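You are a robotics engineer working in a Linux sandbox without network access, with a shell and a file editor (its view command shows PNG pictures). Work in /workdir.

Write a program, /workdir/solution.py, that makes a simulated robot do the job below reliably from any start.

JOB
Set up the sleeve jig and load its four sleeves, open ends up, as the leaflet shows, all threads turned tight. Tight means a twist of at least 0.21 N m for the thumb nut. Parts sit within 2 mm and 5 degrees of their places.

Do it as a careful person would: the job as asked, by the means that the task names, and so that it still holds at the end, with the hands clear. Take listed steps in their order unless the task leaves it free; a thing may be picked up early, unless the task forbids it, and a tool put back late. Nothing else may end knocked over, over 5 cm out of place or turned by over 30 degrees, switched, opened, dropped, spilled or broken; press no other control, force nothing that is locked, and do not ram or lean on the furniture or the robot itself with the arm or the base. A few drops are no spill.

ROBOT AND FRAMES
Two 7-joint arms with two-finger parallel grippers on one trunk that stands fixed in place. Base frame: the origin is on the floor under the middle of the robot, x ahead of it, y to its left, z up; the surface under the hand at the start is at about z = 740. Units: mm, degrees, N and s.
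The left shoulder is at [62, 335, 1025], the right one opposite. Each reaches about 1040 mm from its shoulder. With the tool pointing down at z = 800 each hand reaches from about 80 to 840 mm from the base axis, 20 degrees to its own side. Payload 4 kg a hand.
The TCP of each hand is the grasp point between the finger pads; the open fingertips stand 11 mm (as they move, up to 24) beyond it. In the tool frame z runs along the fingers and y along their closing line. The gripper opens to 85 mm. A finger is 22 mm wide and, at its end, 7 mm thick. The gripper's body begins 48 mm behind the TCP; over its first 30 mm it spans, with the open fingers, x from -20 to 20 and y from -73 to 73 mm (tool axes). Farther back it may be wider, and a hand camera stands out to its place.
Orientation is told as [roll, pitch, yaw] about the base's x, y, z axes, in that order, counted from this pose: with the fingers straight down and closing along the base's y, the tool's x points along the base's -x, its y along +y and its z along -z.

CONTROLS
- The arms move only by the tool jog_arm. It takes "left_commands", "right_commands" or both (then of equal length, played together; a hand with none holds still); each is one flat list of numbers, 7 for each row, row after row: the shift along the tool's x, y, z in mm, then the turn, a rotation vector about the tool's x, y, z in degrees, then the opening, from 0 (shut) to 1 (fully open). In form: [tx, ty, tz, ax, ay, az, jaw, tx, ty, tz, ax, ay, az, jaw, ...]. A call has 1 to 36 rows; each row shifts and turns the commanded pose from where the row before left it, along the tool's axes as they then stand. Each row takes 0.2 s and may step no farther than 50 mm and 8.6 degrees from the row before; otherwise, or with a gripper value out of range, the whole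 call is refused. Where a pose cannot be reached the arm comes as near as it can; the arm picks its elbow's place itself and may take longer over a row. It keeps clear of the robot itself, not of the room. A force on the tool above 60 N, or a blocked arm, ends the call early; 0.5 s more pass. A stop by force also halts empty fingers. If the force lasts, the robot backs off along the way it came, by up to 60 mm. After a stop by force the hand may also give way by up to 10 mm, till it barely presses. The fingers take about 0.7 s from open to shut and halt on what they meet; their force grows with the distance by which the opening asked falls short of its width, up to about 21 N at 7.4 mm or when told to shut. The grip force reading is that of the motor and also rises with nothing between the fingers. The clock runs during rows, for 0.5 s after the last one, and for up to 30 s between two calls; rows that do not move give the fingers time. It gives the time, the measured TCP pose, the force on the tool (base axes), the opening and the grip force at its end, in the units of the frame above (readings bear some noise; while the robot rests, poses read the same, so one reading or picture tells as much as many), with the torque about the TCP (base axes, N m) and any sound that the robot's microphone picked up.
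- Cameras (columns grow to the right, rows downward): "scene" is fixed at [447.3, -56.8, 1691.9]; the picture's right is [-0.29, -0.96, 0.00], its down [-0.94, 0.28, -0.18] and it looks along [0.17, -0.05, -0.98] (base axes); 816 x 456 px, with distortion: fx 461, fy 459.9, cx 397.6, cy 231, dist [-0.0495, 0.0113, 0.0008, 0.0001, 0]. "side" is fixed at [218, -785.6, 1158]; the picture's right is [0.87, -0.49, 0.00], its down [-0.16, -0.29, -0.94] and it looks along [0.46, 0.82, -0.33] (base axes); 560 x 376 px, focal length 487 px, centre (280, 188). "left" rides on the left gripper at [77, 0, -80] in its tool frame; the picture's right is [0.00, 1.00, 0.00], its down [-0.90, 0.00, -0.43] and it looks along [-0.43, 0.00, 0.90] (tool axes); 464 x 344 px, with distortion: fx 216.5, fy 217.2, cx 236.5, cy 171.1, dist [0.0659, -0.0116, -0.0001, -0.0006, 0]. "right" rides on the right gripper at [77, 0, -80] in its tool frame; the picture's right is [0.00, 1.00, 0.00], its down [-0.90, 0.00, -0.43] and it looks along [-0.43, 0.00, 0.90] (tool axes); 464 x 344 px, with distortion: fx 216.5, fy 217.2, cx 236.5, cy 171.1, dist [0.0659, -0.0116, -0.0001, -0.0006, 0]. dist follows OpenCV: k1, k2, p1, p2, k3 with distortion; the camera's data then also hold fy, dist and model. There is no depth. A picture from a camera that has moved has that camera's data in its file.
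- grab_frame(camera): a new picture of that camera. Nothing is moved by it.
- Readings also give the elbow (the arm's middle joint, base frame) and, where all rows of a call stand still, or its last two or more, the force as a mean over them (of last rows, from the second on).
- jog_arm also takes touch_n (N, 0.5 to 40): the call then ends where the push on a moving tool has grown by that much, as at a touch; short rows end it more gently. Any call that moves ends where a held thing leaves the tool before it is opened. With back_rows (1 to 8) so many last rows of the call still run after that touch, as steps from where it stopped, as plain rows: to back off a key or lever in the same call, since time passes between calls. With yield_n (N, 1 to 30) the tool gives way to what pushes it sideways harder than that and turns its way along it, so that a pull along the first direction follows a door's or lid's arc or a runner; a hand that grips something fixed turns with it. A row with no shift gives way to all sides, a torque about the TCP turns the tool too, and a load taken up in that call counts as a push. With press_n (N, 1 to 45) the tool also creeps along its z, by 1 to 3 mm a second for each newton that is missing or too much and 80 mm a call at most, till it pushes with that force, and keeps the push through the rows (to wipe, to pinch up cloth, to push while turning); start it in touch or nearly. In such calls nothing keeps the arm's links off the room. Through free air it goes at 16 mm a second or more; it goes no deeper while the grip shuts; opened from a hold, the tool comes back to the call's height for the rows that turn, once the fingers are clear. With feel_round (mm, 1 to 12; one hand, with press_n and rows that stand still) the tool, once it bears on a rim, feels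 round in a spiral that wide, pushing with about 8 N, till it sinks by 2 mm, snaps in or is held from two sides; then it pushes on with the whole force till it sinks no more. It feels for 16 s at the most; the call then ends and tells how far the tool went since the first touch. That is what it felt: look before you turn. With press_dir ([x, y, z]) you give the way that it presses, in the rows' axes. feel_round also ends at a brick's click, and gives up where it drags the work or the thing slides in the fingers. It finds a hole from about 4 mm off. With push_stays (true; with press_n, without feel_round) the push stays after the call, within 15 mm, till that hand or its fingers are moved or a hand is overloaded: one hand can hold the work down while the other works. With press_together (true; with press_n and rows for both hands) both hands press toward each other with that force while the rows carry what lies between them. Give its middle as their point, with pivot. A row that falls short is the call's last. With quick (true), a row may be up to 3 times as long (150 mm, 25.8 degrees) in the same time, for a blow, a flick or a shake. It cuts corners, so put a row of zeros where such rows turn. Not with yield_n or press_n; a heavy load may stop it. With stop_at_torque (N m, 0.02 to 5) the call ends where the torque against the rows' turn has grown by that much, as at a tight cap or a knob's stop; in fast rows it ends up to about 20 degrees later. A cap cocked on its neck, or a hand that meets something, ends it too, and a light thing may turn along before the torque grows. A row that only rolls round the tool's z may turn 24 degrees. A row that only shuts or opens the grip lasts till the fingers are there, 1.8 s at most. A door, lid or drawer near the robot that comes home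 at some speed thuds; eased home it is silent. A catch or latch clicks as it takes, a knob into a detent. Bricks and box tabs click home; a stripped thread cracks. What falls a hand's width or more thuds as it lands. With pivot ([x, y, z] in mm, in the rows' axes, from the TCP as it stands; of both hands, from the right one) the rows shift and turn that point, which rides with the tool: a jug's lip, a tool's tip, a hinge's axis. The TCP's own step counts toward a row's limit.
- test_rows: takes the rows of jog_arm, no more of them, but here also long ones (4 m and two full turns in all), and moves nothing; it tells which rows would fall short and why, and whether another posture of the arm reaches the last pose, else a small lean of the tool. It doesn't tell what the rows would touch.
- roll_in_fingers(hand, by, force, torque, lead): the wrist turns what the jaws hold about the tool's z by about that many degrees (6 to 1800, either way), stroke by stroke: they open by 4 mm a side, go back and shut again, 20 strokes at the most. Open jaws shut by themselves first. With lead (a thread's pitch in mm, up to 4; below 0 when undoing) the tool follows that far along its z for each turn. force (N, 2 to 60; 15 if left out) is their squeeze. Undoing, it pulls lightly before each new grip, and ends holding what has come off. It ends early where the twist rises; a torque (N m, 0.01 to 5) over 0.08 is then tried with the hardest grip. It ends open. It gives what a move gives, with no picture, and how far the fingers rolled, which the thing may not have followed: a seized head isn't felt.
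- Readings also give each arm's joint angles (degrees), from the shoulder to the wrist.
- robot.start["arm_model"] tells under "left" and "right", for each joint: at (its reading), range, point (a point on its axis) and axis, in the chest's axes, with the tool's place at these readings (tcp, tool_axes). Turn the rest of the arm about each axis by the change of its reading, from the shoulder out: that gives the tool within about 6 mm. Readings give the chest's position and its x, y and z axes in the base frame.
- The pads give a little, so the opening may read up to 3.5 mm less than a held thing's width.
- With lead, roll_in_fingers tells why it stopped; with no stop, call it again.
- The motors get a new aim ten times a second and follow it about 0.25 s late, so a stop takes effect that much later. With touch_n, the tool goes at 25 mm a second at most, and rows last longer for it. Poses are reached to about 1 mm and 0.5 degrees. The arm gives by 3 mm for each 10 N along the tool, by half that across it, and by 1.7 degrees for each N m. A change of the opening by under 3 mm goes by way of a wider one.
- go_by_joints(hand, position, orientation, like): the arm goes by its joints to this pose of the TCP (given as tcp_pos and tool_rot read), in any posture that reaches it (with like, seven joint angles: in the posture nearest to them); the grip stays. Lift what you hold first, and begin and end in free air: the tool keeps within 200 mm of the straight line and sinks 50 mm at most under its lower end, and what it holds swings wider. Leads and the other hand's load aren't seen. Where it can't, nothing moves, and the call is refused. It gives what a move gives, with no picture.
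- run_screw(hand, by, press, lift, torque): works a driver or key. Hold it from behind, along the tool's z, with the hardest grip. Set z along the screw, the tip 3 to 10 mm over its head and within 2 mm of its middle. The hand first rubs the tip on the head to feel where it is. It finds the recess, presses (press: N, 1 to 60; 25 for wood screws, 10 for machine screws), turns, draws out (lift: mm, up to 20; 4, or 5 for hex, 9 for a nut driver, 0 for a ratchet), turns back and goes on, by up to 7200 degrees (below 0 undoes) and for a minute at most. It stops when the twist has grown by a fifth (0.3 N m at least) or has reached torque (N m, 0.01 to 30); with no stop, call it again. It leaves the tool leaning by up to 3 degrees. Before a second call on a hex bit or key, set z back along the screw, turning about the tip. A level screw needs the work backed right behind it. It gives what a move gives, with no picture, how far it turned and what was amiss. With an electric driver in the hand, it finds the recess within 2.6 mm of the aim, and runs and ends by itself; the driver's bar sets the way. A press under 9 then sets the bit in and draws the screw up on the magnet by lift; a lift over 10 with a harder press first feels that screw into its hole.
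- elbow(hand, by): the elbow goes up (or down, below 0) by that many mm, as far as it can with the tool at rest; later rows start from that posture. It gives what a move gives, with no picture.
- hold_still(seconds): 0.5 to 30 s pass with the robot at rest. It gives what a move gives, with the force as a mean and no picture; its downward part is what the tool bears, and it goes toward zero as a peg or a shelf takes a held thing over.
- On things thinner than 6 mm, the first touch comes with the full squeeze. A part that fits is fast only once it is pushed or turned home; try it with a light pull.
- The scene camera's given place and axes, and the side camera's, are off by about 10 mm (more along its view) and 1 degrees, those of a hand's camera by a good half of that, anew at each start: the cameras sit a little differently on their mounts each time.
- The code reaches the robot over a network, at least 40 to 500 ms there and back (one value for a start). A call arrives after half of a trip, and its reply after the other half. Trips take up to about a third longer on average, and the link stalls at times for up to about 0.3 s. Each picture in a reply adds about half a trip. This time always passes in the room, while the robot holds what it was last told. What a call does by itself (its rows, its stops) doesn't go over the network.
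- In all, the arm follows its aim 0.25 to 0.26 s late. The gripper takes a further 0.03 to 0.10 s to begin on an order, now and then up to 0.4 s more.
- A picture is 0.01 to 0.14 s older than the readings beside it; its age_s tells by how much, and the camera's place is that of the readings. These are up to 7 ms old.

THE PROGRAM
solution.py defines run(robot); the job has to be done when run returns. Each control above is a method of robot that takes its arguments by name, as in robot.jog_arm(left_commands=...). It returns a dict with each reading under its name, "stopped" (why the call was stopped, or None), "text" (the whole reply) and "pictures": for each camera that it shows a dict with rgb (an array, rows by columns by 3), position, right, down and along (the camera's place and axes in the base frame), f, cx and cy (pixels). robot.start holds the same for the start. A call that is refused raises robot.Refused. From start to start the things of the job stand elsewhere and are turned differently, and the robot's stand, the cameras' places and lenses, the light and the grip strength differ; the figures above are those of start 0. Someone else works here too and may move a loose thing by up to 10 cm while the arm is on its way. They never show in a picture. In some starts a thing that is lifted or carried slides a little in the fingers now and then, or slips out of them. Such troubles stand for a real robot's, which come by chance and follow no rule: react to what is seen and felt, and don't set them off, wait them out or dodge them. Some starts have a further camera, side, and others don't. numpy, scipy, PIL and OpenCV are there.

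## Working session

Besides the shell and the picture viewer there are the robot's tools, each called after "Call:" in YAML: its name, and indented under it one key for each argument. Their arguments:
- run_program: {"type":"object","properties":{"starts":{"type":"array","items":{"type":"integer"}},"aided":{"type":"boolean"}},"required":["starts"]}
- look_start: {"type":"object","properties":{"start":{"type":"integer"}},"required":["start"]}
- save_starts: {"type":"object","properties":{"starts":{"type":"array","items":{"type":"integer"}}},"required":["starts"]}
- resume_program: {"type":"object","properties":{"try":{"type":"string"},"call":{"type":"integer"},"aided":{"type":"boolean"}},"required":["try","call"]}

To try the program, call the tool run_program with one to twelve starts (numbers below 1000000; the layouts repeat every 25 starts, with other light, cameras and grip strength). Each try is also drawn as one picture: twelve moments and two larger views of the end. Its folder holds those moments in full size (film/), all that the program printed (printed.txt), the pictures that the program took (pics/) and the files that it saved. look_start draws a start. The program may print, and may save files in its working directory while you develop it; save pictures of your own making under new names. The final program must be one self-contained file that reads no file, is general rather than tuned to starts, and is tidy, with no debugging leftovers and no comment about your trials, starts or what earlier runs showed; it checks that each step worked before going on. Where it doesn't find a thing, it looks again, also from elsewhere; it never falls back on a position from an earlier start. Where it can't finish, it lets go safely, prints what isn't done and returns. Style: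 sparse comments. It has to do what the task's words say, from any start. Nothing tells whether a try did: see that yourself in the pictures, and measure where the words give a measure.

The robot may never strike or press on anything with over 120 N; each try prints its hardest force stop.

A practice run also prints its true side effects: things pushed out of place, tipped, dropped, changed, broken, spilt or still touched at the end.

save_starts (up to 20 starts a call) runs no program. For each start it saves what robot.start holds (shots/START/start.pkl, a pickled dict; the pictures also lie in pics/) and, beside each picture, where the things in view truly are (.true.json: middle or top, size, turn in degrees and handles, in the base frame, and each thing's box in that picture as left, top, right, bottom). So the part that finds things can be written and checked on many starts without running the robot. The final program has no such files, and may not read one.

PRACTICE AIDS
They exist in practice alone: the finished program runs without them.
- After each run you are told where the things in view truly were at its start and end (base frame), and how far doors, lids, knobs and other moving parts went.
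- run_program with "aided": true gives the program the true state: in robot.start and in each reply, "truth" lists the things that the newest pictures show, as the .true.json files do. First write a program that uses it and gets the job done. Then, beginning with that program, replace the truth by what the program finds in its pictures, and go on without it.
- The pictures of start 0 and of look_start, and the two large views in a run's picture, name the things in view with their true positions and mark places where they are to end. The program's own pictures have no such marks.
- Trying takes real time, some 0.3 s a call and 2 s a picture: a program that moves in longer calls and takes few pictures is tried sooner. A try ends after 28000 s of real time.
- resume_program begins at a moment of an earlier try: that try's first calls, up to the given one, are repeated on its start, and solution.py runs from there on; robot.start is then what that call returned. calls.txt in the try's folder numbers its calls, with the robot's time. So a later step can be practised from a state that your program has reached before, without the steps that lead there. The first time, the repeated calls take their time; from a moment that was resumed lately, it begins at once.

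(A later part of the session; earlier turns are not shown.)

```bash
cd /workdir && nproc && (seq 0 24 | xargs -P 4 -n 7 python3 /tmp/t23.py) 2>&1 | cut -c1-160
```

```text
2
start 21 [ 555. -170.  785.]
    blue nest 74 mm left of the middle left [-117.  358.  -32.] lean 0 op 40 cost -104 direct True 2.2
    red nest 30 mm left of the middle left [ 34. 262. -32.] lean 0 op 40 cost -77 direct True 2.3
    thumb nut 128 mm left of the middle right [ 83.  48. -37.] lean 0 op 46 cost 8 direct True 4.1
    thumb nut 128 mm right of the middle right [190. -52. -37.] lean 0 op 46 cost 40 direct True 3.5
    aluminium sleeve 74 mm left of the middle right [  32. -205.   -7.] lean 0 op 25 cost 63 direct True 2.6
    copper sleeve 30 mm left of the middle right [ -12. -205.   -7.] lean 0 op 25 cost 64 direct True 2.3
start 22 [605. -70. 785.]
    blue nest 74 mm left of the middle left [ 82. 227. -32.] lean 0 op 40 cost -63 direct True 2.1
    red nest 30 mm left of the middle left [ 90.  16. -32.] lean 10 op 40 cost 6 direct True 2.2
    thumb nut 128 mm left of the middle left [ 64. 277. -37.] lean 0 op 46 cost -49 direct True 3.4
    thumb nut 128 mm right of the middle right [-140.   86.  -37.] lean 0 op 46 cost 6 direct True 3.3
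    aluminium sleeve 74 mm left of the middle right [  32. -205.   -7.] lean 0 op 25 cost 63 direct True 2.6
    copper sleeve 30 mm left of the middle right [ -12. -205.   -7.] lean 0 op 25 cost 64 direct True 2.2
start 23 [555. -70. 785.]
    blue nest 74 mm left of the middle left [-71. 358. -32.] lean 0 op 40 cost -104 direct True 2.2
    red nest 30 mm left of the middle left [181. 205. -32.] lean 0 op 40 cost -59 direct True 2.3
    thumb nut 128 mm left of the middle left [ 67. 196. -37.] lean 0 op 46 cost -27 direct True 3.5
    thumb nut 128 mm right of the middle right [-167.   33.  -37.] lean 0 op 46 cost 22 direct True 3.5
    aluminium sleeve 74 mm left of the middle right [  32. -205.   -7.] lean 0 op 25 cost 63 direct True 2.6
    copper sleeve 30 mm left of the middle right [ -12. -205.   -7.] lean 0 op 25 cost 64 direct True 2.8
start 24 [ 555. -120.  785.]
    blue nest 74 mm left of the middle left [ -9. 370. -32.] lean 0 op 40 cost -108 direct True 3.0
    red nest 30 mm left of the middle left [-148.  176.  -32.] lean 0 op 40 cost -51 direct True 3.3
    red nest 74 mm right of the middle left [ 64. 176. -32.] lean 10 op 40 cost -40 direct True 2.0
    thumb nut 128 mm left of the middle right [-39. 255. -37.] lean 0 op 46 cost -56 direct True 4.2
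    thumb nut 128 mm right of the middle right [147. 167. -37.] lean 10 op 46 cost 130 direct False 4.5
    aluminium sleeve 74 mm left of the middle right [  32. -205.   -7.] lean 0 op 25 cost 66 direct True 2.4
    copper sleeve 30 mm left of the middle right [ -12. -205.   -7.] lean 0 op 25 cost 64 direct True 2.3
start 0 [ 605. -170.  785.]
    blue nest 74 mm left of the middle right [ 89.  60. -32.] lean 0 op 40 cost 0 direct True 2.6
    red nest 30 mm left of the middle right [-22. 189. -32.] lean 0 op 40 cost -55 direct True 2.7
    thumb nut 128 mm left of the middle right [ -5. 284. -37.] lean 0 op 46 cost -64 direct True 3.8
    thumb nut 128 mm right of the middle right [-192.   46.  -37.] lean 0 op 46 cost 7 direct True 2.8
    aluminium sleeve 74 mm left of the middle right [  32. -205.   -7.] lean 0 op 25 cost 63 direct True 2.4
    copper sleeve 30 mm left of the middle right [ -12. -205.   -7.] lean 0 op 25 cost 64 direct True 2.3
start 1 [ 555. -220.  785.]
    blue nest 74 mm left of the middle left [-106.  226.  -32.] lean 0 op 40 cost -64 direct True 2.2
    red nest 30 mm left of the middle left [199. 296. -32.] lean 10 op 40 cost -76 direct True 2.1
    thumb nut 128 mm left of the middle right [-53. 399. -37.] lean 0 op 46 cost -97 direct True 3.3
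    thumb nut 128 mm right of the middle right [-114.   35.  -37.] lean 0 op 46 cost 10 direct True 3.0
    aluminium sleeve 74 mm left of the middle right [  32. -205.   -7.] lean 0 op 25 cost 63 direct True 2.6
    copper sleeve 30 mm left of the middle right [ -12. -205.   -7.] lean 0 op 25 cost 64 direct True 2.4
start 2 [ 555. -220.  785.]
    blue nest 74 mm left of the middle left [-56. 390. -32.] lean 0 op 40 cost -114 direct True 2.4
    red nest 30 mm left of the middle left [-62. 188. -32.] lean 10 op 40 cost -42 direct True 2.8
    thumb nut 128 mm left of the middle right [-70. 234. -37.] lean 0 op 46 cost -49 direct True 4.8
    thumb nut 128 mm right of the middle right [-121.  191.  -37.] lean 0 op 46 cost -37 direct True 2.7
    aluminium sleeve 74 mm left of the middle right [  32. -205.   -7.] lean 0 op 25 cost 63 direct True 2.3
    copper sleeve 30 mm left of the middle right [ -12. -205.   -7.] lean 0 op 25 cost 64 direct True 2.3
start 3 [ 655. -170.  785.]
    blue nest 74 mm left of the middle left [  6. 249. -32.] lean 10 op 40 cost -60 direct True 2.4
    red nest 30 mm left of the middle right [ 13. 201. -32.] lean 0 op 40 cost -43 direct True 2.9
    thumb nut 128 mm left of the middle right [-44. 212. -37.] lean 0 op 46 cost -43 direct True 3.4
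    thumb nut 128 mm right of the middle right [-136.  -32.  -37.] lean 0 op 46 cost 30 direct True 3.3
    aluminium sleeve 74 mm left of the middle right [  32. -205.   -7.] lean 0 op 25 cost 63 direct True 2.3
    copper sleeve 30 mm left of the middle right [ -12. -205.   -7.] lean 0 op 25 cost 64 direct True 2.6
start 4 [ 605. -220.  785.]
    blue nest 74 mm left of the middle left [141. 339. -32.] lean 10 op 40 cost -87 direct True 2.2
    red nest 30 mm left of the middle left [119. 228. -32.] lean 10 op 40 cost -56 direct True 2.4
    thumb nut 128 mm left of the middle right [-119.  165.  -37.] lean 0 op 46 cost -29 direct True 3.5
start 5 [ 605. -220.  785.]
    thumb nut 128 mm left of the middle left [ 67. 349. -37.] lean 0 op 46 cost -71 direct True 2.4
    thumb nut 128 mm right of the middle right [-32. 217. -37.] lean 0 op 46 cost -31 direct True 2.1
start 6 [655. -70. 785.]
    blue nest 74 mm left of the middle left [-186.  -23.  -32.] lean 0 op 40 cost 12 direct True 2.3
    red nest 30 mm left of the middle left [-131.  196.  -32.] lean 10 op 40 cost -47 direct True 2.8
    thumb nut 128 mm left of the middle left [-137.  252.  -37.] lean 0 op 46 cost -42 direct True 4.1
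    thumb nut 128 mm right of the middle right [-204.  153.  -37.] lean 0 op 46 cost -13 direct True 3.2
    aluminium sleeve 74 mm left of the middle right [  32. -205.   -7.] lean 10 op 25 cost 72 direct True 2.3
    copper sleeve 30 mm left of the middle right [ -12. -205.   -7.] lean 0 op 25 cost 64 direct True 2.3
start 7 [ 555. -170.  785.]
    blue nest 74 mm left of the middle left [-68. 262. -32.] lean 0 op 40 cost -75 direct True 2.2
    red nest 30 mm left of the middle left [-204.  144.  -32.] lean 0 op 40 cost -41 direct True 2.2
    thumb nut 128 mm left of the middle right [-11. 349. -37.] lean 0 op 46 cost -83 direct True 3.6
    thumb nut 128 mm right of the middle left [166. 240. -37.] lean 0 op 46 cost 111 direct False 3.5
    aluminium sleeve 74 mm left of the middle right [  32. -205.   -7.] lean 0 op 25 cost 77 direct True 2.5
    copper sleeve 30 mm left of the middle right [ -12. -205.   -7.] lean 0 op 25 cost 64 direct True 2.3
start 8 [ 655. -170.  785.]
    blue nest 74 mm left of the middle left [  9. 233. -32.] lean 10 op 40 cost -56 direct True 2.7
    red nest 30 mm left of the middle left [-78. 341. -32.] lean 20 op 40 cost -79 direct True 2.9
    guide bridge right [ 98.  86. -31.] lean 5 op 48 cost 209 direct False 1.5
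    thumb nut 128 mm left of the middle right [-133.  381.  -37.] lean 10 op 46 cost 68 direct False 5.6
    thumb nut 128 mm right of the middle right [180. -26. -37.] lean 20 op 46 cost 205 direct False 3.5
    aluminium sleeve 74 mm left of the middle right [  32. -205.   -7.] lean 0 op 25 cost 64 direct True 2.3
    copper sleeve 30 mm left of the middle right [ -12. -205.   -7.] lean 0 op 25 cost 64 direct True 2.4
start 9 [ 605. -120.  785.]
    blue nest 74 mm left of the middle left [  9. 299. -32.] lean 0 op 40 cost -86 direct True 2.2
    red nest 30 mm left of the middle left [ 69. 188. -32.] lean 0 op 40 cost -55 direct True 2.2
    thumb nut 128 mm left of the middle left [-68. 374. -37.] lean 0 op 46 cost -78 direct True 3.1
    thumb nut 128 mm right of the middle left [ 92. 290. -37.] lean 0 op 46 cost 83 direct False 4.0
    aluminium sleeve 74 mm left of the middle right [  32. -205.   -7.] lean 0 op 25 cost 76 direct True 2.6
    copper sleeve 30 mm left of the middle right [ -12. -205.   -7.] lean 0 op 25 cost 64 direct True 2.9
start 10 [ 555. -170.  785.]
    blue nest 74 mm left of the middle left [175. 323. -32.] lean 0 op 40 cost -93 direct True 2.2
    red nest 30 mm left of the middle left [124. 328. -32.] lean 0 op 40 cost -95 direct True 2.2
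    thumb nut 128 mm left of the middle right [ 80. 254. -37.] lean 0 op 46 cost -55 direct True 3.5
    thumb nut 128 mm right of the middle right [-111.  -18.  -37.] lean 0 op 46 cost 26 direct True 3.2
    aluminium sleeve 74 mm left of the middle right [  32. -205.   -7.] lean 0 op 25 cost 63 direct True 2.3
    copper sleeve 30 mm left of the middle right [ -12. -205.   -7.] lean 0 op 25 cost 64 direct True 2.3
start 11 [605. -20. 785.]
    blue nest 74 mm left of the middle left [ 87. 279. -32.] lean 0 op 40 cost -79 direct True 2.3
    red nest 30 mm left of the middle left [ -9. 179. -32.] lean 0 op 40 cost -50 direct True 2.2
    thumb nut 128 mm left of the middle left [ 38. 233. -37.] lean 0 op 46 cost -37 direct True 2.9
    thumb nut 128 mm right of the middle right [-247.  192.  -37.] lean 0 op 46 cost -24 direct True 2.1
    aluminium sleeve 74 mm left of the middle right [  32. -205.   -7.] lean 0 op 25 cost 63 direct True 2.2
start 12 [ 605. -120.  785.]
    blue nest 74 mm left of the middle left [ 96. 327. -32.] lean 0 op 40 cost -93 direct True 2.4
    red nest 30 mm left of the middle left [115. 258. -32.] lean 0 op 40 cost -75 direct True 2.2
    thumb nut 128 mm left of the middle right [-149.  349.  -37.] lean 0 op 46 cost -83 direct True 3.3
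    thumb nut 128 mm right of the middle right [-210.  112.  -37.] lean 0 op 46 cost -13 direct True 2.8
    aluminium sleeve 74 mm left of the middle right [  32. -205.   -7.] lean 0 op 25 cost 63 direct True 2.3
    copper sleeve 30 mm left of the middle right [ -12. -205.   -7.] lean 0 op 25 cost 64 direct True 2.8
start 13 [ 605. -220.  785.]
    blue nest 74 mm left of the middle left [-65. 215. -32.] lean 10 op 40 cost -52 direct True 2.0
    red nest 30 mm left of the middle left [-28. 281. -32.] lean 10 op 40 cost -72 direct True 2.7
    thumb nut 128 mm left of the middle left [113. 301. -37.] lean 0 op 46 cost -57 direct True 3.2
    thumb nut 128 mm right of the middle right [-164.  130.  -37.] lean 0 op 46 cost -6 direct True 3.0
    aluminium sleeve 74 mm left of the middle right [  32. -205.   -7.] lean 0 op 25 cost 63 direct True 2.8
start 14 [655. -20. 785.]
    blue nest 74 mm left of the middle left [104. 213. -32.] lean 10 op 40 cost -49 direct True 2.1
    red nest 30 mm left of the middle left [ 77. 333. -32.] lean 0 op 40 cost -97 direct True 2.2
    thumb nut 128 mm left of the middle left [-12. 302. -37.] lean 0 op 46 cost -57 direct True 3.4
    thumb nut 128 mm right of the middle left [ 46. 221. -37.] lean 0 op 46 cost 103 direct False 4.5
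    aluminium sleeve 74 mm left of the middle right [  32. -205.   -7.] lean 10 op 25 cost 86 direct True 3.0
    copper sleeve 30 mm left of the middle right [ -12. -205.   -7.] lean 10 op 25 cost 74 direct True 2.5
start 15 [605. -70. 785.]
    blue nest 74 mm left of the middle left [-91. -49. -32.] lean 0 op 40 cost 19 direct True 3.1
    red nest 30 mm left of the middle left [101. 191. -32.] lean 0 op 40 cost -51 direct True 2.6
    thumb nut 128 mm left of the middle left [ 54. 198. -37.] lean 0 op 46 cost -27 direct True 3.9
    thumb nut 128 mm right of the middle right [-137.   63.  -37.] lean 0 op 46 cost 13 direct True 3.6
    aluminium sleeve 74 mm left of the middle right [  32. -205.   -7.] lean 0 op 25 cost 63 direct True 2.5
    copper sleeve 30 mm left of the middle right [ -12. -205.   -7.] lean 0 op 25 cost 64 direct True 2.8
start 16 [655. -70. 785.]
    blue nest 74 mm left of the middle left [  9. 238. -32.] lean 0 op 40 cost -68 direct True 2.3
    red nest 30 mm left of the middle left [-173.  131.  -32.] lean 10 op 40 cost -27 direct True 2.4
    guide bridge right [142.   1. -26.] lean 15 op 50 cost 200 direct False 0.4
    thumb nut 128 mm left of the middle left [-187.  198.  -37.] lean 0 op 46 cost -26 direct True 3.8
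    thumb nut 128 mm right of the middle right [-156.   41.  -37.] lean 0 op 46 cost 21 direct True 4.0
    aluminium sleeve 74 mm left of the middle right [  32. -205.   -7.] lean 10 op 25 cost 72 direct True 2.6
    copper sleeve 30 mm left of the middle right [ -12. -205.   -7.] lean 0 op 25 cost 64 direct True 3.2
start 17 [ 605. -170.  785.]
    blue nest 74 mm left of the middle left [-132.  261.  -32.] lean 0 op 40 cost -75 direct True 2.3
    red nest 30 mm left of the middle left [ 70. 221. -32.] lean 10 op 40 cost -55 direct True 2.3
    thumb nut 128 mm left of the middle left [ 88. 285. -37.] lean 0 op 46 cost -52 direct True 3.1
    thumb nut 128 mm right of the middle right [-146.   32.  -37.] lean 0 op 46 cost 22 direct True 3.4
    aluminium sleeve 74 mm left of the middle right [  32. -205.   -7.] lean 0 op 25 cost 63 direct True 2.4
    copper sleeve 30 mm left of the middle right [ -12. -205.   -7.] lean 0 op 25 cost 64 direct True 2.4
start 18 [ 605. -170.  785.]
    red nest 74 mm right of the middle left [279. 175. -32.] lean 36 op 33 cost 62 direct False 2.3
    guide bridge right [ 92.  15. -33.] lean 0 op 42 cost 236 direct False 3.4
    thumb nut 128 mm left of the middle right [-106.  286.  -37.] lean 0 op 46 cost -64 direct True 3.0
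    aluminium sleeve 74 mm left of the middle right [  32. -205.   -7.] lean 0 op 25 cost 63 direct True 2.4
    copper sleeve 30 mm left of the middle right [ -12. -205.   -7.] lean 0 op 25 cost 64 direct True 2.0
start 19 [ 655. -170.  785.]
    red nest 30 mm left of the middle left [ 51. 201. -32.] lean 20 op 40 cost -38 direct True 2.2
    red nest 74 mm right of the middle right [ 69.  -5. -32.] lean 0 op 40 cost 27 direct True 6.1
    thumb nut 128 mm left of the middle left [ 97. 270. -37.] lean 10 op 46 cost 112 direct False 4.2
    thumb nut 128 mm right of the middle left [128. 206. -37.] lean 20 op 46 cost 128 direct False 1.9
    aluminium sleeve 74 mm left of the middle right [  32. -205.   -7.] lean 0 op 25 cost 76 direct True 2.4
    copper sleeve 30 mm left of the middle right [ -12. -205.   -7.] lean 0 op 25 cost 64 direct True 2.2
start 20 [ 605. -170.  785.]
    thumb nut 128 mm left of the middle left [ 57. 319. -37.] lean 0 op 46 cost -62 direct True 2.8
```

Call:
run_program:
  starts: [43,44,31,49]
  aided: true

```text
start 43: the program ran to its end; ended at 869 s after 304 calls; force stops 0; side effects: none; picture: runs/013_start43/film.png
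truly, at the start (base frame, mm): blue nest middle [474.0, -176.0, 753.0], turned -22.0 degrees; aluminium sleeve middle [593.0, -415.0, 778.0], turned 90.0 degrees; red nest middle [717.0, 124.0, 753.0], turned 113.0 degrees; copper sleeve middle [593.0, -375.0, 778.0], turned 90.0 degrees; blue nest middle [681.0, 233.0, 753.0], turned -107.0 degrees; aluminium sleeve middle [637.0, -375.0, 778.0], turned 90.0 degrees; red nest middle [884.0, 5.0, 753.0], turned -178.0 degrees; copper sleeve middle [637.0, -415.0, 778.0], turned 90.0 degrees; guide bridge middle [697.0, -155.0, 752.0], turned -90.0 degrees; thumb nut middle [402.0, 35.0, 748.0], turned -115.0 degrees; thumb nut middle [499.0, 116.0, 748.0], turned -58.0 degrees
truly, at the end (base frame, mm): blue nest middle [605.0, -200.0, 786.0], turned -22.0 degrees; aluminium sleeve middle [605.0, -200.0, 814.0], turned 105.0 degrees; red nest middle [605.0, -140.0, 786.0], turned 113.0 degrees; copper sleeve middle [605.0, -141.0, 813.0], turned 120.0 degrees; blue nest middle [605.0, -96.0, 786.0], turned -138.0 degrees; aluminium sleeve middle [605.0, -96.0, 813.0], turned 120.0 degrees; red nest middle [605.0, -244.0, 786.0], turned 92.0 degrees; copper sleeve middle [605.0, -245.0, 813.0], turned 105.0 degrees; guide bridge middle [605.0, -171.0, 814.0], turned -90.0 degrees; thumb nut middle [605.0, -298.0, 827.0], turned 156.0 degrees; thumb nut middle [605.0, -42.0, 827.0], turned 176.0 degrees; gripper body middle [598.0, -565.0, 769.0], turned -90.0 degrees; gripper body middle [598.0, -645.0, 769.0], turned -90.0 degrees; centring bush middle [545.0, -710.0, 749.0], turned 90.0 degrees
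 1.0 truth-est [-0.6 -0.2 -0.3] tilt 0 yaw 90.0
[238 759] kept 0.46 slid 0.61 [-0.7 -0.2  3. ] [ 0.  -1.2  0. ] 3.33
[238 759] held aluminium sleeve [ 0.  -0.2  0. ] [ 0.1  0.7 -0. ] truth-est [ 0.2 -0.5  0.4] tilt 0 yaw 120.0 jig [-0.2  0.4  0. ] -0.02 0.94
[244 769] gap 0.72 [-0.5 -0.2  0.4]
[247 772] seated? aluminium sleeve 74 mm left of the middle [-0.6 -0.6 -1.3] 0.54 1.0 open 0.83 truth-est [-0.1  0.8  1.7] tilt 0 yaw 120.0
[247 772] ----- copper sleeve 30 mm left of the middle
[247 772] grip plan right [ 593.6 -375.1  817.4] 75.0 [ 0. -0.  0.] (7.4, 25) 64.51 slant 0.0
[249 776] examined copper sleeve [ 593.6 -375.1  778.3] [-0. -0.  1.] 0.48 0.67 truth-est [-0.6  0.1 -0.3] tilt 0 yaw 90.0
[257 790] kept 0.46 slid 0.55 [-0.3 -0.1  1.8] [ 0.1 -1.   0. ] 3.07
[257 790] held copper sleeve [-0.2 -0.1 -0.1] [-0.   0.6 -0. ] truth-est [-0.2 -0.4 -0.3] tilt 1 yaw 120.0 jig [-0.1  0.1 -0. ] -0.03 0.86
[259 794] gap 16.64 [-0.1  0.4  0.6]
[260 797] gap 0.74 [-1.7 -1.2  8.6]
[263 801] seated? copper sleeve 30 mm left of the middle [-0.2  0.4  1.4] 0.38 0.85 open 0.95 truth-est [-0.4 -1.3 -1. ] tilt 0 yaw 120.0
[263 801] ----- aluminium sleeve 30 mm right of the middle
[263 801] grip plan right [ 593.6 -415.1  817.4] 75.0 [ 0. -0.  0.] (7.4, 25) 76.43 slant 0.0
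[265 804] examined aluminium sleeve [ 593.6 -414.9  778.3] [-0.  0.  1.] 0.47 0.99 truth-est [-0.6 -0.1 -0.3] tilt 0 yaw 90.0
[275 820] kept 0.38 slid 0.52 [-0.6 -0.1  2.1] [ 0.  -1.3  0. ] 3.13
[275 820] held aluminium sleeve [-0.2 -0.2 -0.1] [ 0.1  0.5 -0. ] truth-est [-0.5 -1.   0.1] tilt 0 yaw 105.0 jig [ 0.  -0.1  0. ] -0.03 0.88
[281 830] gap 0.82 [ 0.1 -0.3  0.5]
[284 833] seated? aluminium sleeve 30 mm right of the middle [ 0.2 -0.1  0.2] 0.6 1.0 open 1.15 truth-est [-0.8  0.3  1.2] tilt 0 yaw 105.0
[284 833] ----- copper sleeve 74 mm right of the middle
[284 833] grip plan right [ 637.6 -415.1  817.4] 75.0 [ 0. -0.  0.] (7.4, 25) 76.07 slant 0.0
[286 836] examined copper sleeve [ 637.4 -415.4  778.3] [-0. -0.  1.] 0.66 0.65 truth-est [-0.4  0.4 -0.3] tilt 0 yaw 90.0
[296 852] kept 0.52 slid 0.54 [ 2.4 -0.2  1.7] [-0.2  6.8  0. ] 7.91
[296 852] held copper sleeve [ 0.  -0.3  0. ] [-0.  -0.9  0. ] truth-est [-0.1  0.5 -0.4] tilt 0 yaw 105.0 jig [ 0.3 -0.4  0. ] -0.02 0.91
[300 859] gap 0.87 [ 1.2 -2.9  0.6]
[303 862] seated? copper sleeve 74 mm right of the middle [-0.2 -0.2 -2. ] 0.52 0.96 open 1.18 truth-est [-0.4 -0.6  2.4] tilt 0 yaw 105.0
The jig is set up and loaded.
real time 1319 cpu 92

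start 44: the program ran to its end; ended at 814 s after 278 calls; force stops 0; side effects: none; picture: runs/013_start44/film.png
truly, at the start (base frame, mm): blue nest middle [630.0, 37.0, 753.0], turned 146.0 degrees; aluminium sleeve middle [643.0, -415.0, 778.0], turned 90.0 degrees; red nest middle [706.0, 31.0, 753.0], turned -167.0 degrees; copper sleeve middle [643.0, -375.0, 778.0], turned 90.0 degrees; blue nest middle [546.0, -92.0, 753.0], turned 56.0 degrees; aluminium sleeve middle [687.0, -375.0, 778.0], turned 90.0 degrees; red nest middle [725.0, -175.0, 753.0], turned -112.0 degrees; copper sleeve middle [687.0, -415.0, 778.0], turned 90.0 degrees; guide bridge middle [776.0, -187.0, 759.0], turned -90.0 degrees; thumb nut middle [783.0, 36.0, 748.0], turned 167.0 degrees; thumb nut middle [752.0, 100.0, 748.0], turned 1.0 degrees
truly, at the end (base frame, mm): blue nest middle [655.0, -96.0, 786.0], turned -93.0 degrees; aluminium sleeve middle [656.0, -200.0, 813.0], turned 105.0 degrees; red nest middle [655.0, -140.0, 786.0], turned 178.0 degrees; copper sleeve middle [656.0, -140.0, 813.0], turned 105.0 degrees; blue nest middle [655.0, -200.0, 786.0], turned 40.0 degrees; aluminium sleeve middle [655.0, -96.0, 813.0], turned 120.0 degrees; red nest middle [655.0, -244.0, 786.0], turned -112.0 degrees; copper sleeve middle [656.0, -244.0, 813.0], turned 105.0 degrees; guide bridge middle [655.0, -169.0, 814.0], turned -90.0 degrees; thumb nut middle [655.0, -298.0, 827.0], turned 118.0 degrees; thumb nut middle [655.0, -42.0, 827.0], turned -52.0 degrees; gripper body middle [648.0, -565.0, 769.0], turned -90.0 degrees
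nium sleeve [ 687.3 -375.3  778.7] [0. 0. 1.] 0.62 0.97 truth-est [-0.3  0.3 -0.7] tilt 0 yaw 90.0
[214 706] kept 0.34 slid 0.39 [ 8.2  0.2 -0.7] [ 0.2 19.4 -0. ] 21.17
[214 706] held aluminium sleeve [-0.2  0.4 -0.1] [ 0.2 -0.1 -0. ] truth-est [ 0.5  0.4 -0.3] tilt 0 yaw 120.0 jig [0.  0.2 0. ] 0.05 0.9
[220 716] gap 0.81 [-0.4  0.4  0.4]
[223 719] seated? aluminium sleeve 74 mm left of the middle [ 0.2  0.1 -0.8] 0.6 0.96 open 1.5 truth-est [-0.2 -0.   0.6] tilt 0 yaw 120.0
[223 719] ----- copper sleeve 30 mm left of the middle
[223 719] grip plan right [ 643.3 -375.   817.8] 150.0 [ 0. -0.  0.] (7.4, 25) 64.58 slant 0.0
[225 724] examined copper sleeve [ 643.4 -375.   778.7] [ 0. -0.  1.] 0.66 0.8 truth-est [-0.4 -0.  -0.7] tilt 0 yaw 90.0
[234 739] kept 0.38 slid 0.46 [ 7.  -0.1  0.1] [ 0.3 16.7 -0. ] 18.55
[234 739] held copper sleeve [-0.2  0.3 -0.1] [ 0.1 -0.2 -0. ] truth-est [ 0.4  0.7 -0.5] tilt 0 yaw 105.0 jig [-0. -0.  0.] 0.02 0.95
[240 749] gap 0.8 [ 0.3 -0.4  0.8]
[243 752] seated? copper sleeve 30 mm left of the middle [-0.1  0.  -1.3] 0.62 1.0 open 1.85 truth-est [1.  0.  1.2] tilt 0 yaw 105.0
[243 752] ----- aluminium sleeve 30 mm right of the middle
[243 752] grip plan right [ 643.3 -415.   817.8] 135.0 [ 0. -0.  0.] (7.4, 25) 76.52 slant 0.0
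[245 756] examined aluminium sleeve [ 643.4 -415.1  778.7] [ 0. -0.  1.] 0.64 1.0 truth-est [-0.4  0.1 -0.7] tilt 0 yaw 90.0
[255 772] kept 0.31 slid 0.4 [ 7.8  0.3 -1.2] [ 0.2 17.8 -0. ] 19.84
[255 772] held aluminium sleeve [-0.4  0.4 -0.3] [-0.1  0.4 -0. ] truth-est [0.1 0.4 0.1] tilt 0 yaw 105.0 jig [-0.  0.  0.] -0.02 0.93
[257 778] gap 0.57 [-0.3  0.4  0.2]
[260 781] seated? aluminium sleeve 30 mm right of the middle [-0.2 -0.   0.3] 0.6 0.95 open 1.66 truth-est [ 1.2  0.1 -0.5] tilt 0 yaw 105.0
[260 781] ----- copper sleeve 74 mm right of the middle
[260 781] grip plan right [ 687.3 -415.   817.8] 135.0 [ 0. -0.  0.] (7.4, 25) 76.04 slant 0.0
[262 784] examined copper sleeve [ 687.3 -415.1  778.7] [0. 0. 1.] 0.61 0.81 truth-est [-0.3  0.1 -0.7] tilt 0 yaw 90.0
[270 798] kept 0.42 slid 0.47 [-11.4   0.2  -5.9] [ -0.1 -27.1  -0. ] 34.12
[270 798] held copper sleeve [-0.   0.4 -0. ] [ 0.2 -0.2  0. ] truth-est [-0.4  0.7 -0.3] tilt 0 yaw 105.0 jig [-0.  -0.2  0. ] -0.02 0.95
[274 806] gap 0.72 [ 0.1  0.4 -0.1]
[277 809] seated? copper sleeve 74 mm right of the middle [ 0.2  0.2 -0.9] 0.6 0.96 open 1.62 truth-est [ 0.7 -0.1  0.7] tilt 0 yaw 105.0
The jig is set up and loaded.
real time 1216 cpu 69

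start 31: the program ran to its end; ended at 808 s after 247 calls; force stops 0; side effects: none; picture: runs/013_start31/film.png
truly, at the start (base frame, mm): blue nest middle [743.0, -83.0, 753.0], turned 142.0 degrees; aluminium sleeve middle [643.0, -315.0, 778.0], turned 90.0 degrees; red nest middle [758.0, 116.0, 753.0], turned 32.0 degrees; copper sleeve middle [643.0, -275.0, 778.0], turned 90.0 degrees; blue nest middle [469.0, -92.0, 753.0], turned -169.0 degrees; aluminium sleeve middle [687.0, -275.0, 778.0], turned 90.0 degrees; red nest middle [524.0, 126.0, 753.0], turned -148.0 degrees; copper sleeve middle [687.0, -315.0, 778.0], turned 90.0 degrees; guide bridge middle [790.0, -70.0, 759.0], turned -90.0 degrees; thumb nut middle [451.0, 83.0, 748.0], turned -100.0 degrees; thumb nut middle [518.0, 182.0, 748.0], turned -119.0 degrees
truly, at the end (base frame, mm): blue nest middle [655.0, -100.0, 786.0], turned 128.0 degrees; aluminium sleeve middle [655.0, -100.0, 813.0], turned 105.0 degrees; red nest middle [655.0, -144.0, 786.0], turned 17.0 degrees; copper sleeve middle [654.0, -39.0, 813.0], turned 104.0 degrees; blue nest middle [655.0, 5.0, 786.0], turned -154.0 degrees; aluminium sleeve middle [655.0, 5.0, 813.0], turned 15.0 degrees; red nest middle [655.0, -39.0, 786.0], turned -149.0 degrees; copper sleeve middle [655.0, -144.0, 814.0], turned 105.0 degrees; guide bridge middle [655.0, -69.0, 814.0], turned -90.0 degrees; thumb nut middle [655.0, -198.0, 827.0], turned 106.0 degrees; thumb nut middle [655.0, 58.0, 827.0], turned 176.0 degrees; centring bush middle [595.0, -610.0, 749.0], turned 90.0 degrees; gripper body middle [648.0, -465.0, 769.0], turned -90.0 degrees; gripper body middle [648.0, -545.0, 769.0],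 turned -90.0 degrees; centring bush middle [650.0, -610.0, 749.0], turned 90.0 degrees
mined aluminium sleeve [ 686.7 -274.3  778.6] [ 0. -0.  1.] 0.73 0.92 truth-est [ 0.3 -0.7 -0.6] tilt 0 yaw 90.0
[193 703] kept 0.61 slid 0.65 [3.6 0.3 0.2] [ 0.1  7.7 -0. ] 9.41
[193 703] held aluminium sleeve [0.1 0.4 0. ] [-0.2 -0.4  0. ] truth-est [ 0.4 -0.1 -0.2] tilt 0 yaw 15.0 jig [0.  0.1 0. ] -0.12 0.86
[195 709] gap 0.57 [ 1.1 -0.8  0.9]
[198 712] seated? aluminium sleeve 74 mm left of the middle [ 0.3 -0.  -0.1] 0.58 1.0 open 1.23 truth-est [0.1 0.2 0.2] tilt 0 yaw 15.0
[198 712] ----- copper sleeve 30 mm left of the middle
[198 712] grip plan right [ 642.6 -274.1  817.7] 75.0 [ 0. -0.  0.] (7.4, 25) 64.52 slant 0.0
[200 717] examined copper sleeve [ 642.7 -273.6  778.6] [-0.  0.  1.] 0.7 0.7 truth-est [ 0.3 -1.4 -0.6] tilt 0 yaw 90.0
[208 732] kept 0.51 slid 0.61 [-0.8  0.4  1.8] [ 0.  -1.1  0. ] 3.2
[208 732] held copper sleeve [-0.3  0.3 -0.2] [-0.   0.1 -0. ] truth-est [ 0.8 -1.6 -0.9] tilt 0 yaw 104.0 jig [-0.   0.3 -0. ] -0.12 0.87
[211 739] gap 0.94 [ 0.  -0.1 -0.2]
[214 742] seated? copper sleeve 30 mm left of the middle [-0.4  0.4  3. ] 0.37 0.77 open 0.91 truth-est [-0.1 -0.3 -2.9] tilt 0 yaw 104.0
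[214 742] ----- aluminium sleeve 30 mm right of the middle
[214 742] grip plan right [ 642.6 -314.1  817.7] 60.0 [ 0. -0.  0.] (7.4, 25) 76.58 slant 0.0
[216 747] examined aluminium sleeve [ 642.6 -314.   778.6] [-0.  0.  1.] 0.45 0.94 truth-est [ 0.4 -1.  -0.6] tilt 0 yaw 90.0
[224 761] kept 0.44 slid 0.49 [3.2 0.3 1.7] [-0.   8.5  0. ] 10.54
[224 761] held aluminium sleeve [-0.1  0.4 -0.1] [-0.1 -0.4 -0. ] truth-est [-0.1 -0.1  0.4] tilt 0 yaw 105.0 jig [ 0.2 -0.   0. ] -0.09 0.89
[227 769] gap 0.52 [-0.3  0.5 -0.1]
[230 772] seated? aluminium sleeve 30 mm right of the middle [ 0.  -0.2 -1. ] 0.5 1.0 open 1.2 truth-est [ 0.6 -0.6  2.1] tilt 0 yaw 105.0
[230 772] ----- copper sleeve 74 mm right of the middle
[230 772] grip plan right [ 686.6 -314.1  817.7] 60.0 [ 0. -0.  0.] (7.4, 25) 76.0 slant 0.0
[232 776] examined copper sleeve [ 686.6 -314.3  778.6] [ 0. -0.  1.] 0.61 0.68 truth-est [ 0.4 -0.7 -0.6] tilt 0 yaw 90.0
[241 791] kept 0.43 slid 0.44 [3.4 0.2 0.9] [ 0.3  8.1 -0. ] 10.3
[241 791] held copper sleeve [-0.3  0.5 -0.2] [ 0.  -0.5  0. ] truth-est [ 0.5 -0.4 -0.3] tilt 0 yaw 105.0 jig [ 0.2 -0.4 -0. ] -0.09 0.88
[243 798] gap 0.53 [0.3 0.4 1.2]
[246 801] seated? copper sleeve 74 mm right of the middle [-0.1 -0.2 -1.3] 0.5 0.85 open 1.42 truth-est [ 0.8 -0.6  2.4] tilt 0 yaw 105.0
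The jig is set up and loaded.
real time 1218 cpu 73

start 49: the program ran to its end; ended at 839 s after 275 calls; force stops 0; side effects: none; picture: runs/013_start49/film.png
truly, at the start (base frame, mm): blue nest middle [708.0, 212.0, 753.0], turned -14.0 degrees; aluminium sleeve middle [543.0, -365.0, 778.0], turned 90.0 degrees; red nest middle [619.0, 56.0, 753.0], turned -2.0 degrees; copper sleeve middle [543.0, -325.0, 778.0], turned 90.0 degrees; blue nest middle [546.0, 250.0, 753.0], turned -80.0 degrees; aluminium sleeve middle [587.0, -325.0, 778.0], turned 90.0 degrees; red nest middle [407.0, 56.0, 753.0], turned 16.0 degrees; copper sleeve middle [587.0, -365.0, 778.0], turned 90.0 degrees; guide bridge middle [671.0, -200.0, 758.0], turned -88.0 degrees; thumb nut middle [702.0, 47.0, 748.0], turned -88.0 degrees; thumb nut middle [516.0, 135.0, 748.0], turned -39.0 degrees
truly, at the end (base frame, mm): blue nest middle [555.0, -150.0, 786.0], turned -45.0 degrees; aluminium sleeve middle [555.0, -151.0, 813.0], turned 120.0 degrees; red nest middle [555.0, -194.0, 786.0], turned 73.0 degrees; copper sleeve middle [555.0, -90.0, 814.0], turned 120.0 degrees; blue nest middle [555.0, -46.0, 786.0], turned -109.0 degrees; aluminium sleeve middle [555.0, -47.0, 813.0], turned 120.0 degrees; red nest middle [555.0, -90.0, 786.0], turned 32.0 degrees; copper sleeve middle [554.0, -194.0, 813.0], turned 105.0 degrees; guide bridge middle [555.0, -121.0, 814.0], turned -90.0 degrees; thumb nut middle [555.0, -248.0, 827.0], turned -137.0 degrees; thumb nut middle [555.0, 8.0, 827.0], turned -149.0 degrees; gripper body middle [548.0, -515.0, 769.0], turned -90.0 degrees; gripper body middle [548.0, -595.0, 769.0], turned -90.0 degrees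; centring bush middle [495.0, -660.0, 749.0], turned 90.0 degrees; centring bush middle [550.0, -660.0, 749.0], turned 90.0 degrees
 sleeve [ 587.1 -324.5  778.6] [-0.  0.  1.] 0.67 0.94 truth-est [-0.1 -0.5 -0.6] tilt 0 yaw 90.0
[212 737] kept 0.63 slid 0.63 [-0.1 -0.4  1. ] [-0.2 -0.  -0. ] 1.13
[212 737] held aluminium sleeve [ 0.1 -0.3  0. ] [ 0.2 -0.2 -0. ] truth-est [ 0.3 -1.  -0.1] tilt 0 yaw 120.0 jig [0.2 0.2 0. ] -0.03 0.98
[215 743] gap 0.96 [-0.1 -0.1  0.8]
[218 746] seated? aluminium sleeve 74 mm left of the middle [-0.2 -0.2  0.1] 0.69 0.96 open 1.93 truth-est [ 0.4 -0.8  0.2] tilt 0 yaw 120.0
[218 746] ----- copper sleeve 30 mm left of the middle
[218 746] grip plan right [ 542.8 -325.   817.6] 75.0 [-0. -0.  0.] (7.4, 25) 64.47 slant 0.0
[220 750] examined copper sleeve [ 543.  -325.3  778.5] [ 0. -0.  1.] 0.64 0.88 truth-est [ 0.   0.3 -0.5] tilt 0 yaw 90.0
[229 765] kept 0.59 slid 0.62 [-0.5 -0.5 -0.9] [-0.  -1.3  0. ] 1.56
[229 765] held copper sleeve [-0.3 -0.5 -0.2] [-0.   0.2  0. ] truth-est [-0.1 -0.1  0.1] tilt 1 yaw 120.0 jig [ 0.3  0.3 -0. ] -0.04 0.98
[232 771] gap 1.13 [ 0.3 -0.4  1.3]
[235 774] seated? copper sleeve 30 mm left of the middle [ 0.  -0.3  1.3] 0.5 1.0 open 2.05 truth-est [ 0.2  0.3 -0. ] tilt 0 yaw 120.0
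[235 774] ----- aluminium sleeve 30 mm right of the middle
[235 774] grip plan right [ 542.9 -365.   817.6] 75.0 [-0. -0.  0.] (7.4, 25) 76.39 slant 0.0
[237 778] examined aluminium sleeve [ 543.  -365.1  778.5] [-0. -0.  1.] 0.59 0.83 truth-est [-0.   0.1 -0.5] tilt 0 yaw 90.0
[246 792] kept 0.66 slid 0.64 [ 0.1 -0.3 -1. ] [-0.  -0.2  0. ] 0.21
[246 792] held aluminium sleeve [-0.3 -0.3 -0.2] [-0.1  0.1  0. ] truth-est [-0.3 -1.   0.4] tilt 1 yaw 120.0 jig [ 0.2  0.2 -0. ] -0.03 0.97
[251 800] gap 0.94 [-0.6  0.8 -0.1]
[254 803] seated? aluminium sleeve 30 mm right of the middle [-0.1 -0.  -1.1] 0.6 0.96 open 1.86 truth-est [ 0.3 -1.   1.3] tilt 0 yaw 120.0
[254 803] ----- copper sleeve 74 mm right of the middle
[254 803] grip plan right [ 586.9 -364.9  817.6] 75.0 [-0. -0.  0.] (7.4, 25) 76.07 slant 0.0
[256 806] examined copper sleeve [ 586.9 -364.9  778.5] [-0. -0.  1.] 0.7 0.85 truth-est [ 0.1 -0.1 -0.5] tilt 0 yaw 90.0
[265 820] kept 0.52 slid 0.52 [-0.6 -0.2  0. ] [-0.  -0.2  0. ] 0.31
[265 820] held copper sleeve [-0.3 -0.2 -0.2] [ 0.  -0.2  0. ] truth-est [-0.6 -0.6 -0.2] tilt 0 yaw 105.0 jig [0.3 0.2 0. ] 0.0 0.98
[271 830] gap 1.04 [0.3 0.2 1.2]
[274 832] seated? copper sleeve 74 mm right of the middle [-0.2  0.1 -1. ] 0.6 0.9 open 1.94 truth-est [-0.5 -0.1  1.3] tilt 0 yaw 105.0
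The jig is set up and loaded.
real time 1283 cpu 109
```

```bash
cd /workdir; for r in runs/013*; do echo == $r; grep -v "^\[" $r/printed.txt; grep -E "rolled|gap (1[0-9]|[2-9])|seated\?|set aside|inspected|gone" $r/printed.txt | cut -c1-170; done
```

```text
== runs/013_start31
The jig is set up and loaded.
real time 1218 cpu 73
[46 141] seated? blue nest 74 mm left of the middle [-0.   0.2  1.1] 0.63 1.0 open 2.45 truth-est [ 1.4 -1.  -0.1] tilt 0 yaw -154.0
[63 170] seated? red nest 30 mm left of the middle [-0.   0.2  1.2] 0.67 1.0 open 2.08 truth-est [ 1.5 -1.  -0.2] tilt 0 yaw -149.0
[78 193] seated? blue nest 30 mm right of the middle [-0.1 -0.2  0.4] 0.61 1.0 open 1.97 truth-est [ 1.6 -0.7  0.6] tilt 0 yaw 128.0
[93 219] gap 10.94 [-1.1  0.6  0.8]
[94 220] gap 11.34 [-0.5  0.1  0.6]
[100 229] gap 11.64 [-0.6  1.   0.5]
[101 231] gap 11.34 [-0.6  0.   0.7]
[106 238] seated? red nest 74 mm right of the middle [0.  0.1 0.8] 0.6 1.0 open 1.42 truth-est [ 1.6 -0.9  0.3] tilt 0 yaw 17.0
[123 272] seated? guide bridge [-0.3  0.3  0.4] 0.56 1.0 open 1.0 truth-est [ 0.9 -0.1 -0.5] tilt 0 yaw -90.0
[139 303] gap 7.37 [-0.1  0.4  0.3]
[143 374] rolled 830.0 [654.7  57.7 848.2] False [ 0. -3.  5.]
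[147 456] rolled 950.0 [655.   58.2 844.5] False [5. 4. 1.]
[151 475] rolled 31.0 [655.   57.7 844.1] True [ 0.  5. -3.]
[154 478] seated? thumb nut 128 mm left of the middle [-0.2  0.2  1.6] 0.71 1.0 open 1.0 truth-est [ 1.5 -1.  -0.6] tilt 0 yaw 176.0
[168 509] gap 6.22 [0.  0.3 0.2]
[172 584] rolled 980.0 [ 654.8 -197.7  846.3] False [ 3. 19. -3.]
[176 654] rolled 780.0 [ 655.1 -197.3  843.4] False [  7. -14.   5.]
[180 680] rolled 62.0 [ 654.7 -197.8  844. ] True [-17.   4.  -4.]
[183 684] seated? thumb nut 128 mm right of the middle [-0.1 -0.1 -1. ] 0.51 1.0 open 1.0 truth-est [ 0.9 -0.7  0.8] tilt 0 yaw 106.0
[198 712] seated? aluminium sleeve 74 mm left of the middle [ 0.3 -0.  -0.1] 0.58 1.0 open 1.23 truth-est [0.1 0.2 0.2] tilt 0 yaw 15.0
[214 742] seated? copper sleeve 30 mm left of the middle [-0.4  0.4  3. ] 0.37 0.77 open 0.91 truth-est [-0.1 -0.3 -2.9] tilt 0 yaw 104.0
[230 772] seated? aluminium sleeve 30 mm right of the middle [ 0.  -0.2 -1. ] 0.5 1.0 open 1.2 truth-est [ 0.6 -0.6  2.1] tilt 0 yaw 105.0
[246 801] seated? copper sleeve 74 mm right of the middle [-0.1 -0.2 -1.3] 0.5 0.85 open 1.42 truth-est [ 0.8 -0.6  2.4] tilt 0 yaw 105.0
== runs/013_start43
thumb nut 128 mm right of the middle: the fingers missed the thumb nut
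The jig is set up and loaded.
real time 1319 cpu 92
[49 142] seated? blue nest 74 mm left of the middle [-0.  -0.1  0.4] 0.61 1.0 open 1.98 truth-est [-1.4 -0.2 -0.1] tilt 0 yaw -137.0
[70 174] seated? red nest 30 mm left of the middle [-0.   0.1  0.4] 0.6 1.0 open 1.66 truth-est [-1.3 -0.3 -0.2] tilt 0 yaw 113.0
[87 202] seated? blue nest 30 mm right of the middle [-0.1 -0.1 -1. ] 0.59 1.0 open 1.64 truth-est [-0.5  0.3  1.2] tilt 0 yaw -22.0
[100 226] set aside 0 [441.6 -86.1 739.8] 74.9 [-46.3  12.2   0. ]
[125 280] seated? red nest 74 mm right of the middle [-0.1 -0.1  0.1] 0.56 1.0 open 0.99 truth-est [-0.4  0.3  0.1] tilt 0 yaw 92.0
[135 295] set aside 30 [ 469.6 -170.1  739.8] -90.1 [-0.5 -0.3  0. ]
[153 329] gap 15.74 [ 0.   2.3 -1.5]
[157 336] seated? guide bridge [0.5 0.1 0.6] 0.57 1.0 open 1.0 truth-est [-1.1 -0.9 -0.4] tilt 0 yaw -90.0
[169 357] gap 6.23 [-0.9  0.2 -0.4]
[173 430] rolled 960.0 [604.7 -42.6 847.6] False [-2.  1.  0.]
[177 498] rolled 770.0 [605.  -41.9 844.5] False [2. 2. 1.]
[181 526] rolled 88.0 [604.7 -42.1 844.1] True [-11.  -3.  -7.]
[184 530] seated? thumb nut 128 mm left of the middle [-0. -0.  0.] 0.62 1.0 open 1.0 truth-est [-0.7  0.2  0.2] tilt 0 yaw 176.0
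[212 574] gap 6.55 [0.6 0.6 0.8]
[216 648] rolled 1000.0 [ 604.4 -298.4  846.4] False [-5.  1. -2.]
[220 717] rolled 780.0 [ 604.5 -298.   845.5] False [-4.  2.  4.]
[224 737] rolled 41.0 [ 604.6 -298.5  845.1] True [  1.   7. -20.]
[227 740] seated? thumb nut 128 mm right of the middle [0.  0.1 0.3] 0.52 1.0 open 1.0 truth-est [-0.6  0.1 -0.1] tilt 0 yaw 156.0
[247 772] seated? aluminium sleeve 74 mm left of the middle [-0.6 -0.6 -1.3] 0.54 1.0 open 0.83 truth-est [-0.1  0.8  1.7] tilt 0 yaw 120.0
[259 794] gap 16.64 [-0.1  0.4  0.6]
[263 801] seated? copper sleeve 30 mm left of the middle [-0.2  0.4  1.4] 0.38 0.85 open 0.95 truth-est [-0.4 -1.3 -1. ] tilt 0 yaw 120.0
[284 833] seated? aluminium sleeve 30 mm right of the middle [ 0.2 -0.1  0.2] 0.6 1.0 open 1.15 truth-est [-0.8  0.3  1.2] tilt 0 yaw 105.0
[303 862] seated? copper sleeve 74 mm right of the middle [-0.2 -0.2 -2. ] 0.52 0.96 open 1.18 truth-est [-0.4 -0.6  2.4] tilt 0 yaw 105.0
== runs/013_start44
The jig is set up and loaded.
real time 1216 cpu 69
[37 107] gap 9.44 [-1.   0.2 -0.7]
[41 113] seated? blue nest 74 mm left of the middle [ 0.2  0.1 -0.2] 0.82 1.0 open 3.61 truth-est [-0.9  0.1  0.2] tilt 0 yaw -94.0
[57 140] gap 10.6 [-0.3  0.8  0.1]
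[58 141] gap 11.0 [0.3 0.6 1.1]
[69 155] seated? red nest 30 mm left of the middle [0.2 0.2 1.4] 0.88 1.0 open 0.77 truth-est [-0.9 -0.  -1.4] tilt 0 yaw 178.0
[88 187] seated? blue nest 30 mm right of the middle [ 0.2  0.2 -0.1] 0.66 1.0 open 1.59 truth-est [-0.3  0.9 -0.2] tilt 0 yaw 40.0
[104 217] seated? red nest 74 mm right of the middle [ 0.  -0.2  0.9] 0.77 1.0 open 1.58 truth-est [-0.1  0.2 -1.2] tilt 0 yaw -113.0
[120 243] seated? guide bridge [0.2 0.2 0. ] 0.7 1.0 open 1.0 truth-est [-0.3  0.8 -0.3] tilt 0 yaw -90.0
[130 260] set aside 0 [491.1  -2.  740.3] -134.99 [ 14.3 -14.3   0. ]
[147 292] gap 6.27 [-1.2 -0.3 -0.9]
[151 365] rolled 950.0 [655.2 -41.7 848.8] False [ 0. -9.  3.]
[155 436] rolled 770.0 [655.4 -41.5 847.9] False [  8. -21.   2.]
[159 464] rolled 89.0 [655.4 -41.7 847.8] True [-11.   6. -14.]
[162 467] seated? thumb nut 128 mm left of the middle [-0.  -0.1  0.6] 0.69 1.0 open 1.0 truth-est [-0.1  0.2 -0.9] tilt 0 yaw -52.0
[172 481] set aside 0 [491.1  -2.  740.3] -119.99 [17.2 -9.9  0. ]
[189 515] gap 6.35 [ 0.3 -0.8  0.2]
[193 590] rolled 990.0 [ 654.9 -297.8  846.2] False [20. 22.  3.]
[197 658] rolled 770.0 [ 654.8 -298.3  843.4] False [-4. -6.  1.]
[201 684] rolled 63.0 [ 655.7 -297.9  843.1] True [ -2.  -3. -25.]
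[204 688] seated? thumb nut 128 mm right of the middle [-0.1  0.   0.1] 0.79 1.0 open 1.0 truth-est [ 0.1  0.  -0.4] tilt 0 yaw 118.0
[223 719] seated? aluminium sleeve 74 mm left of the middle [ 0.2  0.1 -0.8] 0.6 0.96 open 1.5 truth-est [-0.2 -0.   0.6] tilt 0 yaw 120.0
[243 752] seated? copper sleeve 30 mm left of the middle [-0.1  0.  -1.3] 0.62 1.0 open 1.85 truth-est [1.  0.  1.2] tilt 0 yaw 105.0
[260 781] seated? aluminium sleeve 30 mm right of the middle [-0.2 -0.   0.3] 0.6 0.95 open 1.66 truth-est [ 1.2  0.1 -0.5] tilt 0 yaw 105.0
[277 809] seated? copper sleeve 74 mm right of the middle [ 0.2  0.2 -0.9] 0.6 0.96 open 1.62 truth-est [ 0.7 -0.1  0.7] tilt 0 yaw 105.0
== runs/013_start49
guide bridge: the guide bridge could not be gripped where it was
The jig is set up and loaded.
real time 1283 cpu 109
[43 110] seated? blue nest 74 mm left of the middle [ 0.   0.1 -0.1] 0.74 1.0 open 2.65 truth-est [-0.1 -0.7  0.9] tilt 0 yaw -110.0
[61 137] seated? red nest 30 mm left of the middle [0.1 0.2 0.6] 0.69 1.0 open 1.65 truth-est [-0.1 -0.8  0.2] tilt 0 yaw 31.0
[76 161] seated? blue nest 30 mm right of the middle [0.  0.2 0.1] 0.75 0.94 open 1.87 truth-est [-0.  -0.7  0.8] tilt 0 yaw -44.0
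[93 187] seated? red nest 74 mm right of the middle [-0.2  0.   1.2] 0.63 1.0 open 3.08 truth-est [ 0.2 -0.5 -0.4] tilt 0 yaw 72.0
[129 298] seated? guide bridge [ 0.1 -0.1  0.1] 0.83 1.0 open 1.0 truth-est [ 0.2 -1.  -0. ] tilt 0 yaw -90.0
[146 324] gap 6.07 [-0.2  0.  -0.5]
[150 393] rolled 780.0 [555.2   8.4 848. ] False [ 1. -1.  2.]
[154 462] rolled 780.0 [555.1   8.5 845.2] False [ 1.  1. -1.]
[158 502] rolled 278.0 [555.1   8.2 844.1] True [ -9.  -1. -27.]
[161 505] seated? thumb nut 128 mm left of the middle [-0.   0.1 -0. ] 0.71 1.0 open 1.0 truth-est [ 0.3 -0.1  0.1] tilt 0 yaw -149.0
[170 519] set aside 0 [390.8  -8.  740. ] -120.0 [ 8.7 -5.   0. ]
[186 553] gap 6.65 [-1.4  0.   0.2]
[190 627] rolled 1000.0 [ 555.  -248.1  847.2] False [ 1.  5. -1.]
[194 695] rolled 780.0 [ 554.4 -248.4  844.7] False [ 0. -1. -1.]
[198 716] rolled 47.0 [ 555.  -248.6  843.9] True [  1.  19. -18.]
[201 719] seated? thumb nut 128 mm right of the middle [0.4 0.1 0.4] 0.74 1.0 open 1.0 truth-est [-0.2 -0.1 -0.4] tilt 0 yaw -137.0
[218 746] seated? aluminium sleeve 74 mm left of the middle [-0.2 -0.2  0.1] 0.69 0.96 open 1.93 truth-est [ 0.4 -0.8  0.2] tilt 0 yaw 120.0
[235 774] seated? copper sleeve 30 mm left of the middle [ 0.  -0.3  1.3] 0.5 1.0 open 2.05 truth-est [ 0.2  0.3 -0. ] tilt 0 yaw 120.0
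[254 803] seated? aluminium sleeve 30 mm right of the middle [-0.1 -0.  -1.1] 0.6 0.96 open 1.86 truth-est [ 0.3 -1.   1.3] tilt 0 yaw 120.0
[274 832] seated? copper sleeve 74 mm right of the middle [-0.2  0.1 -1. ] 0.6 0.9 open 1.94 truth-est [-0.5 -0.1  1.3] tilt 0 yaw 105.0
```

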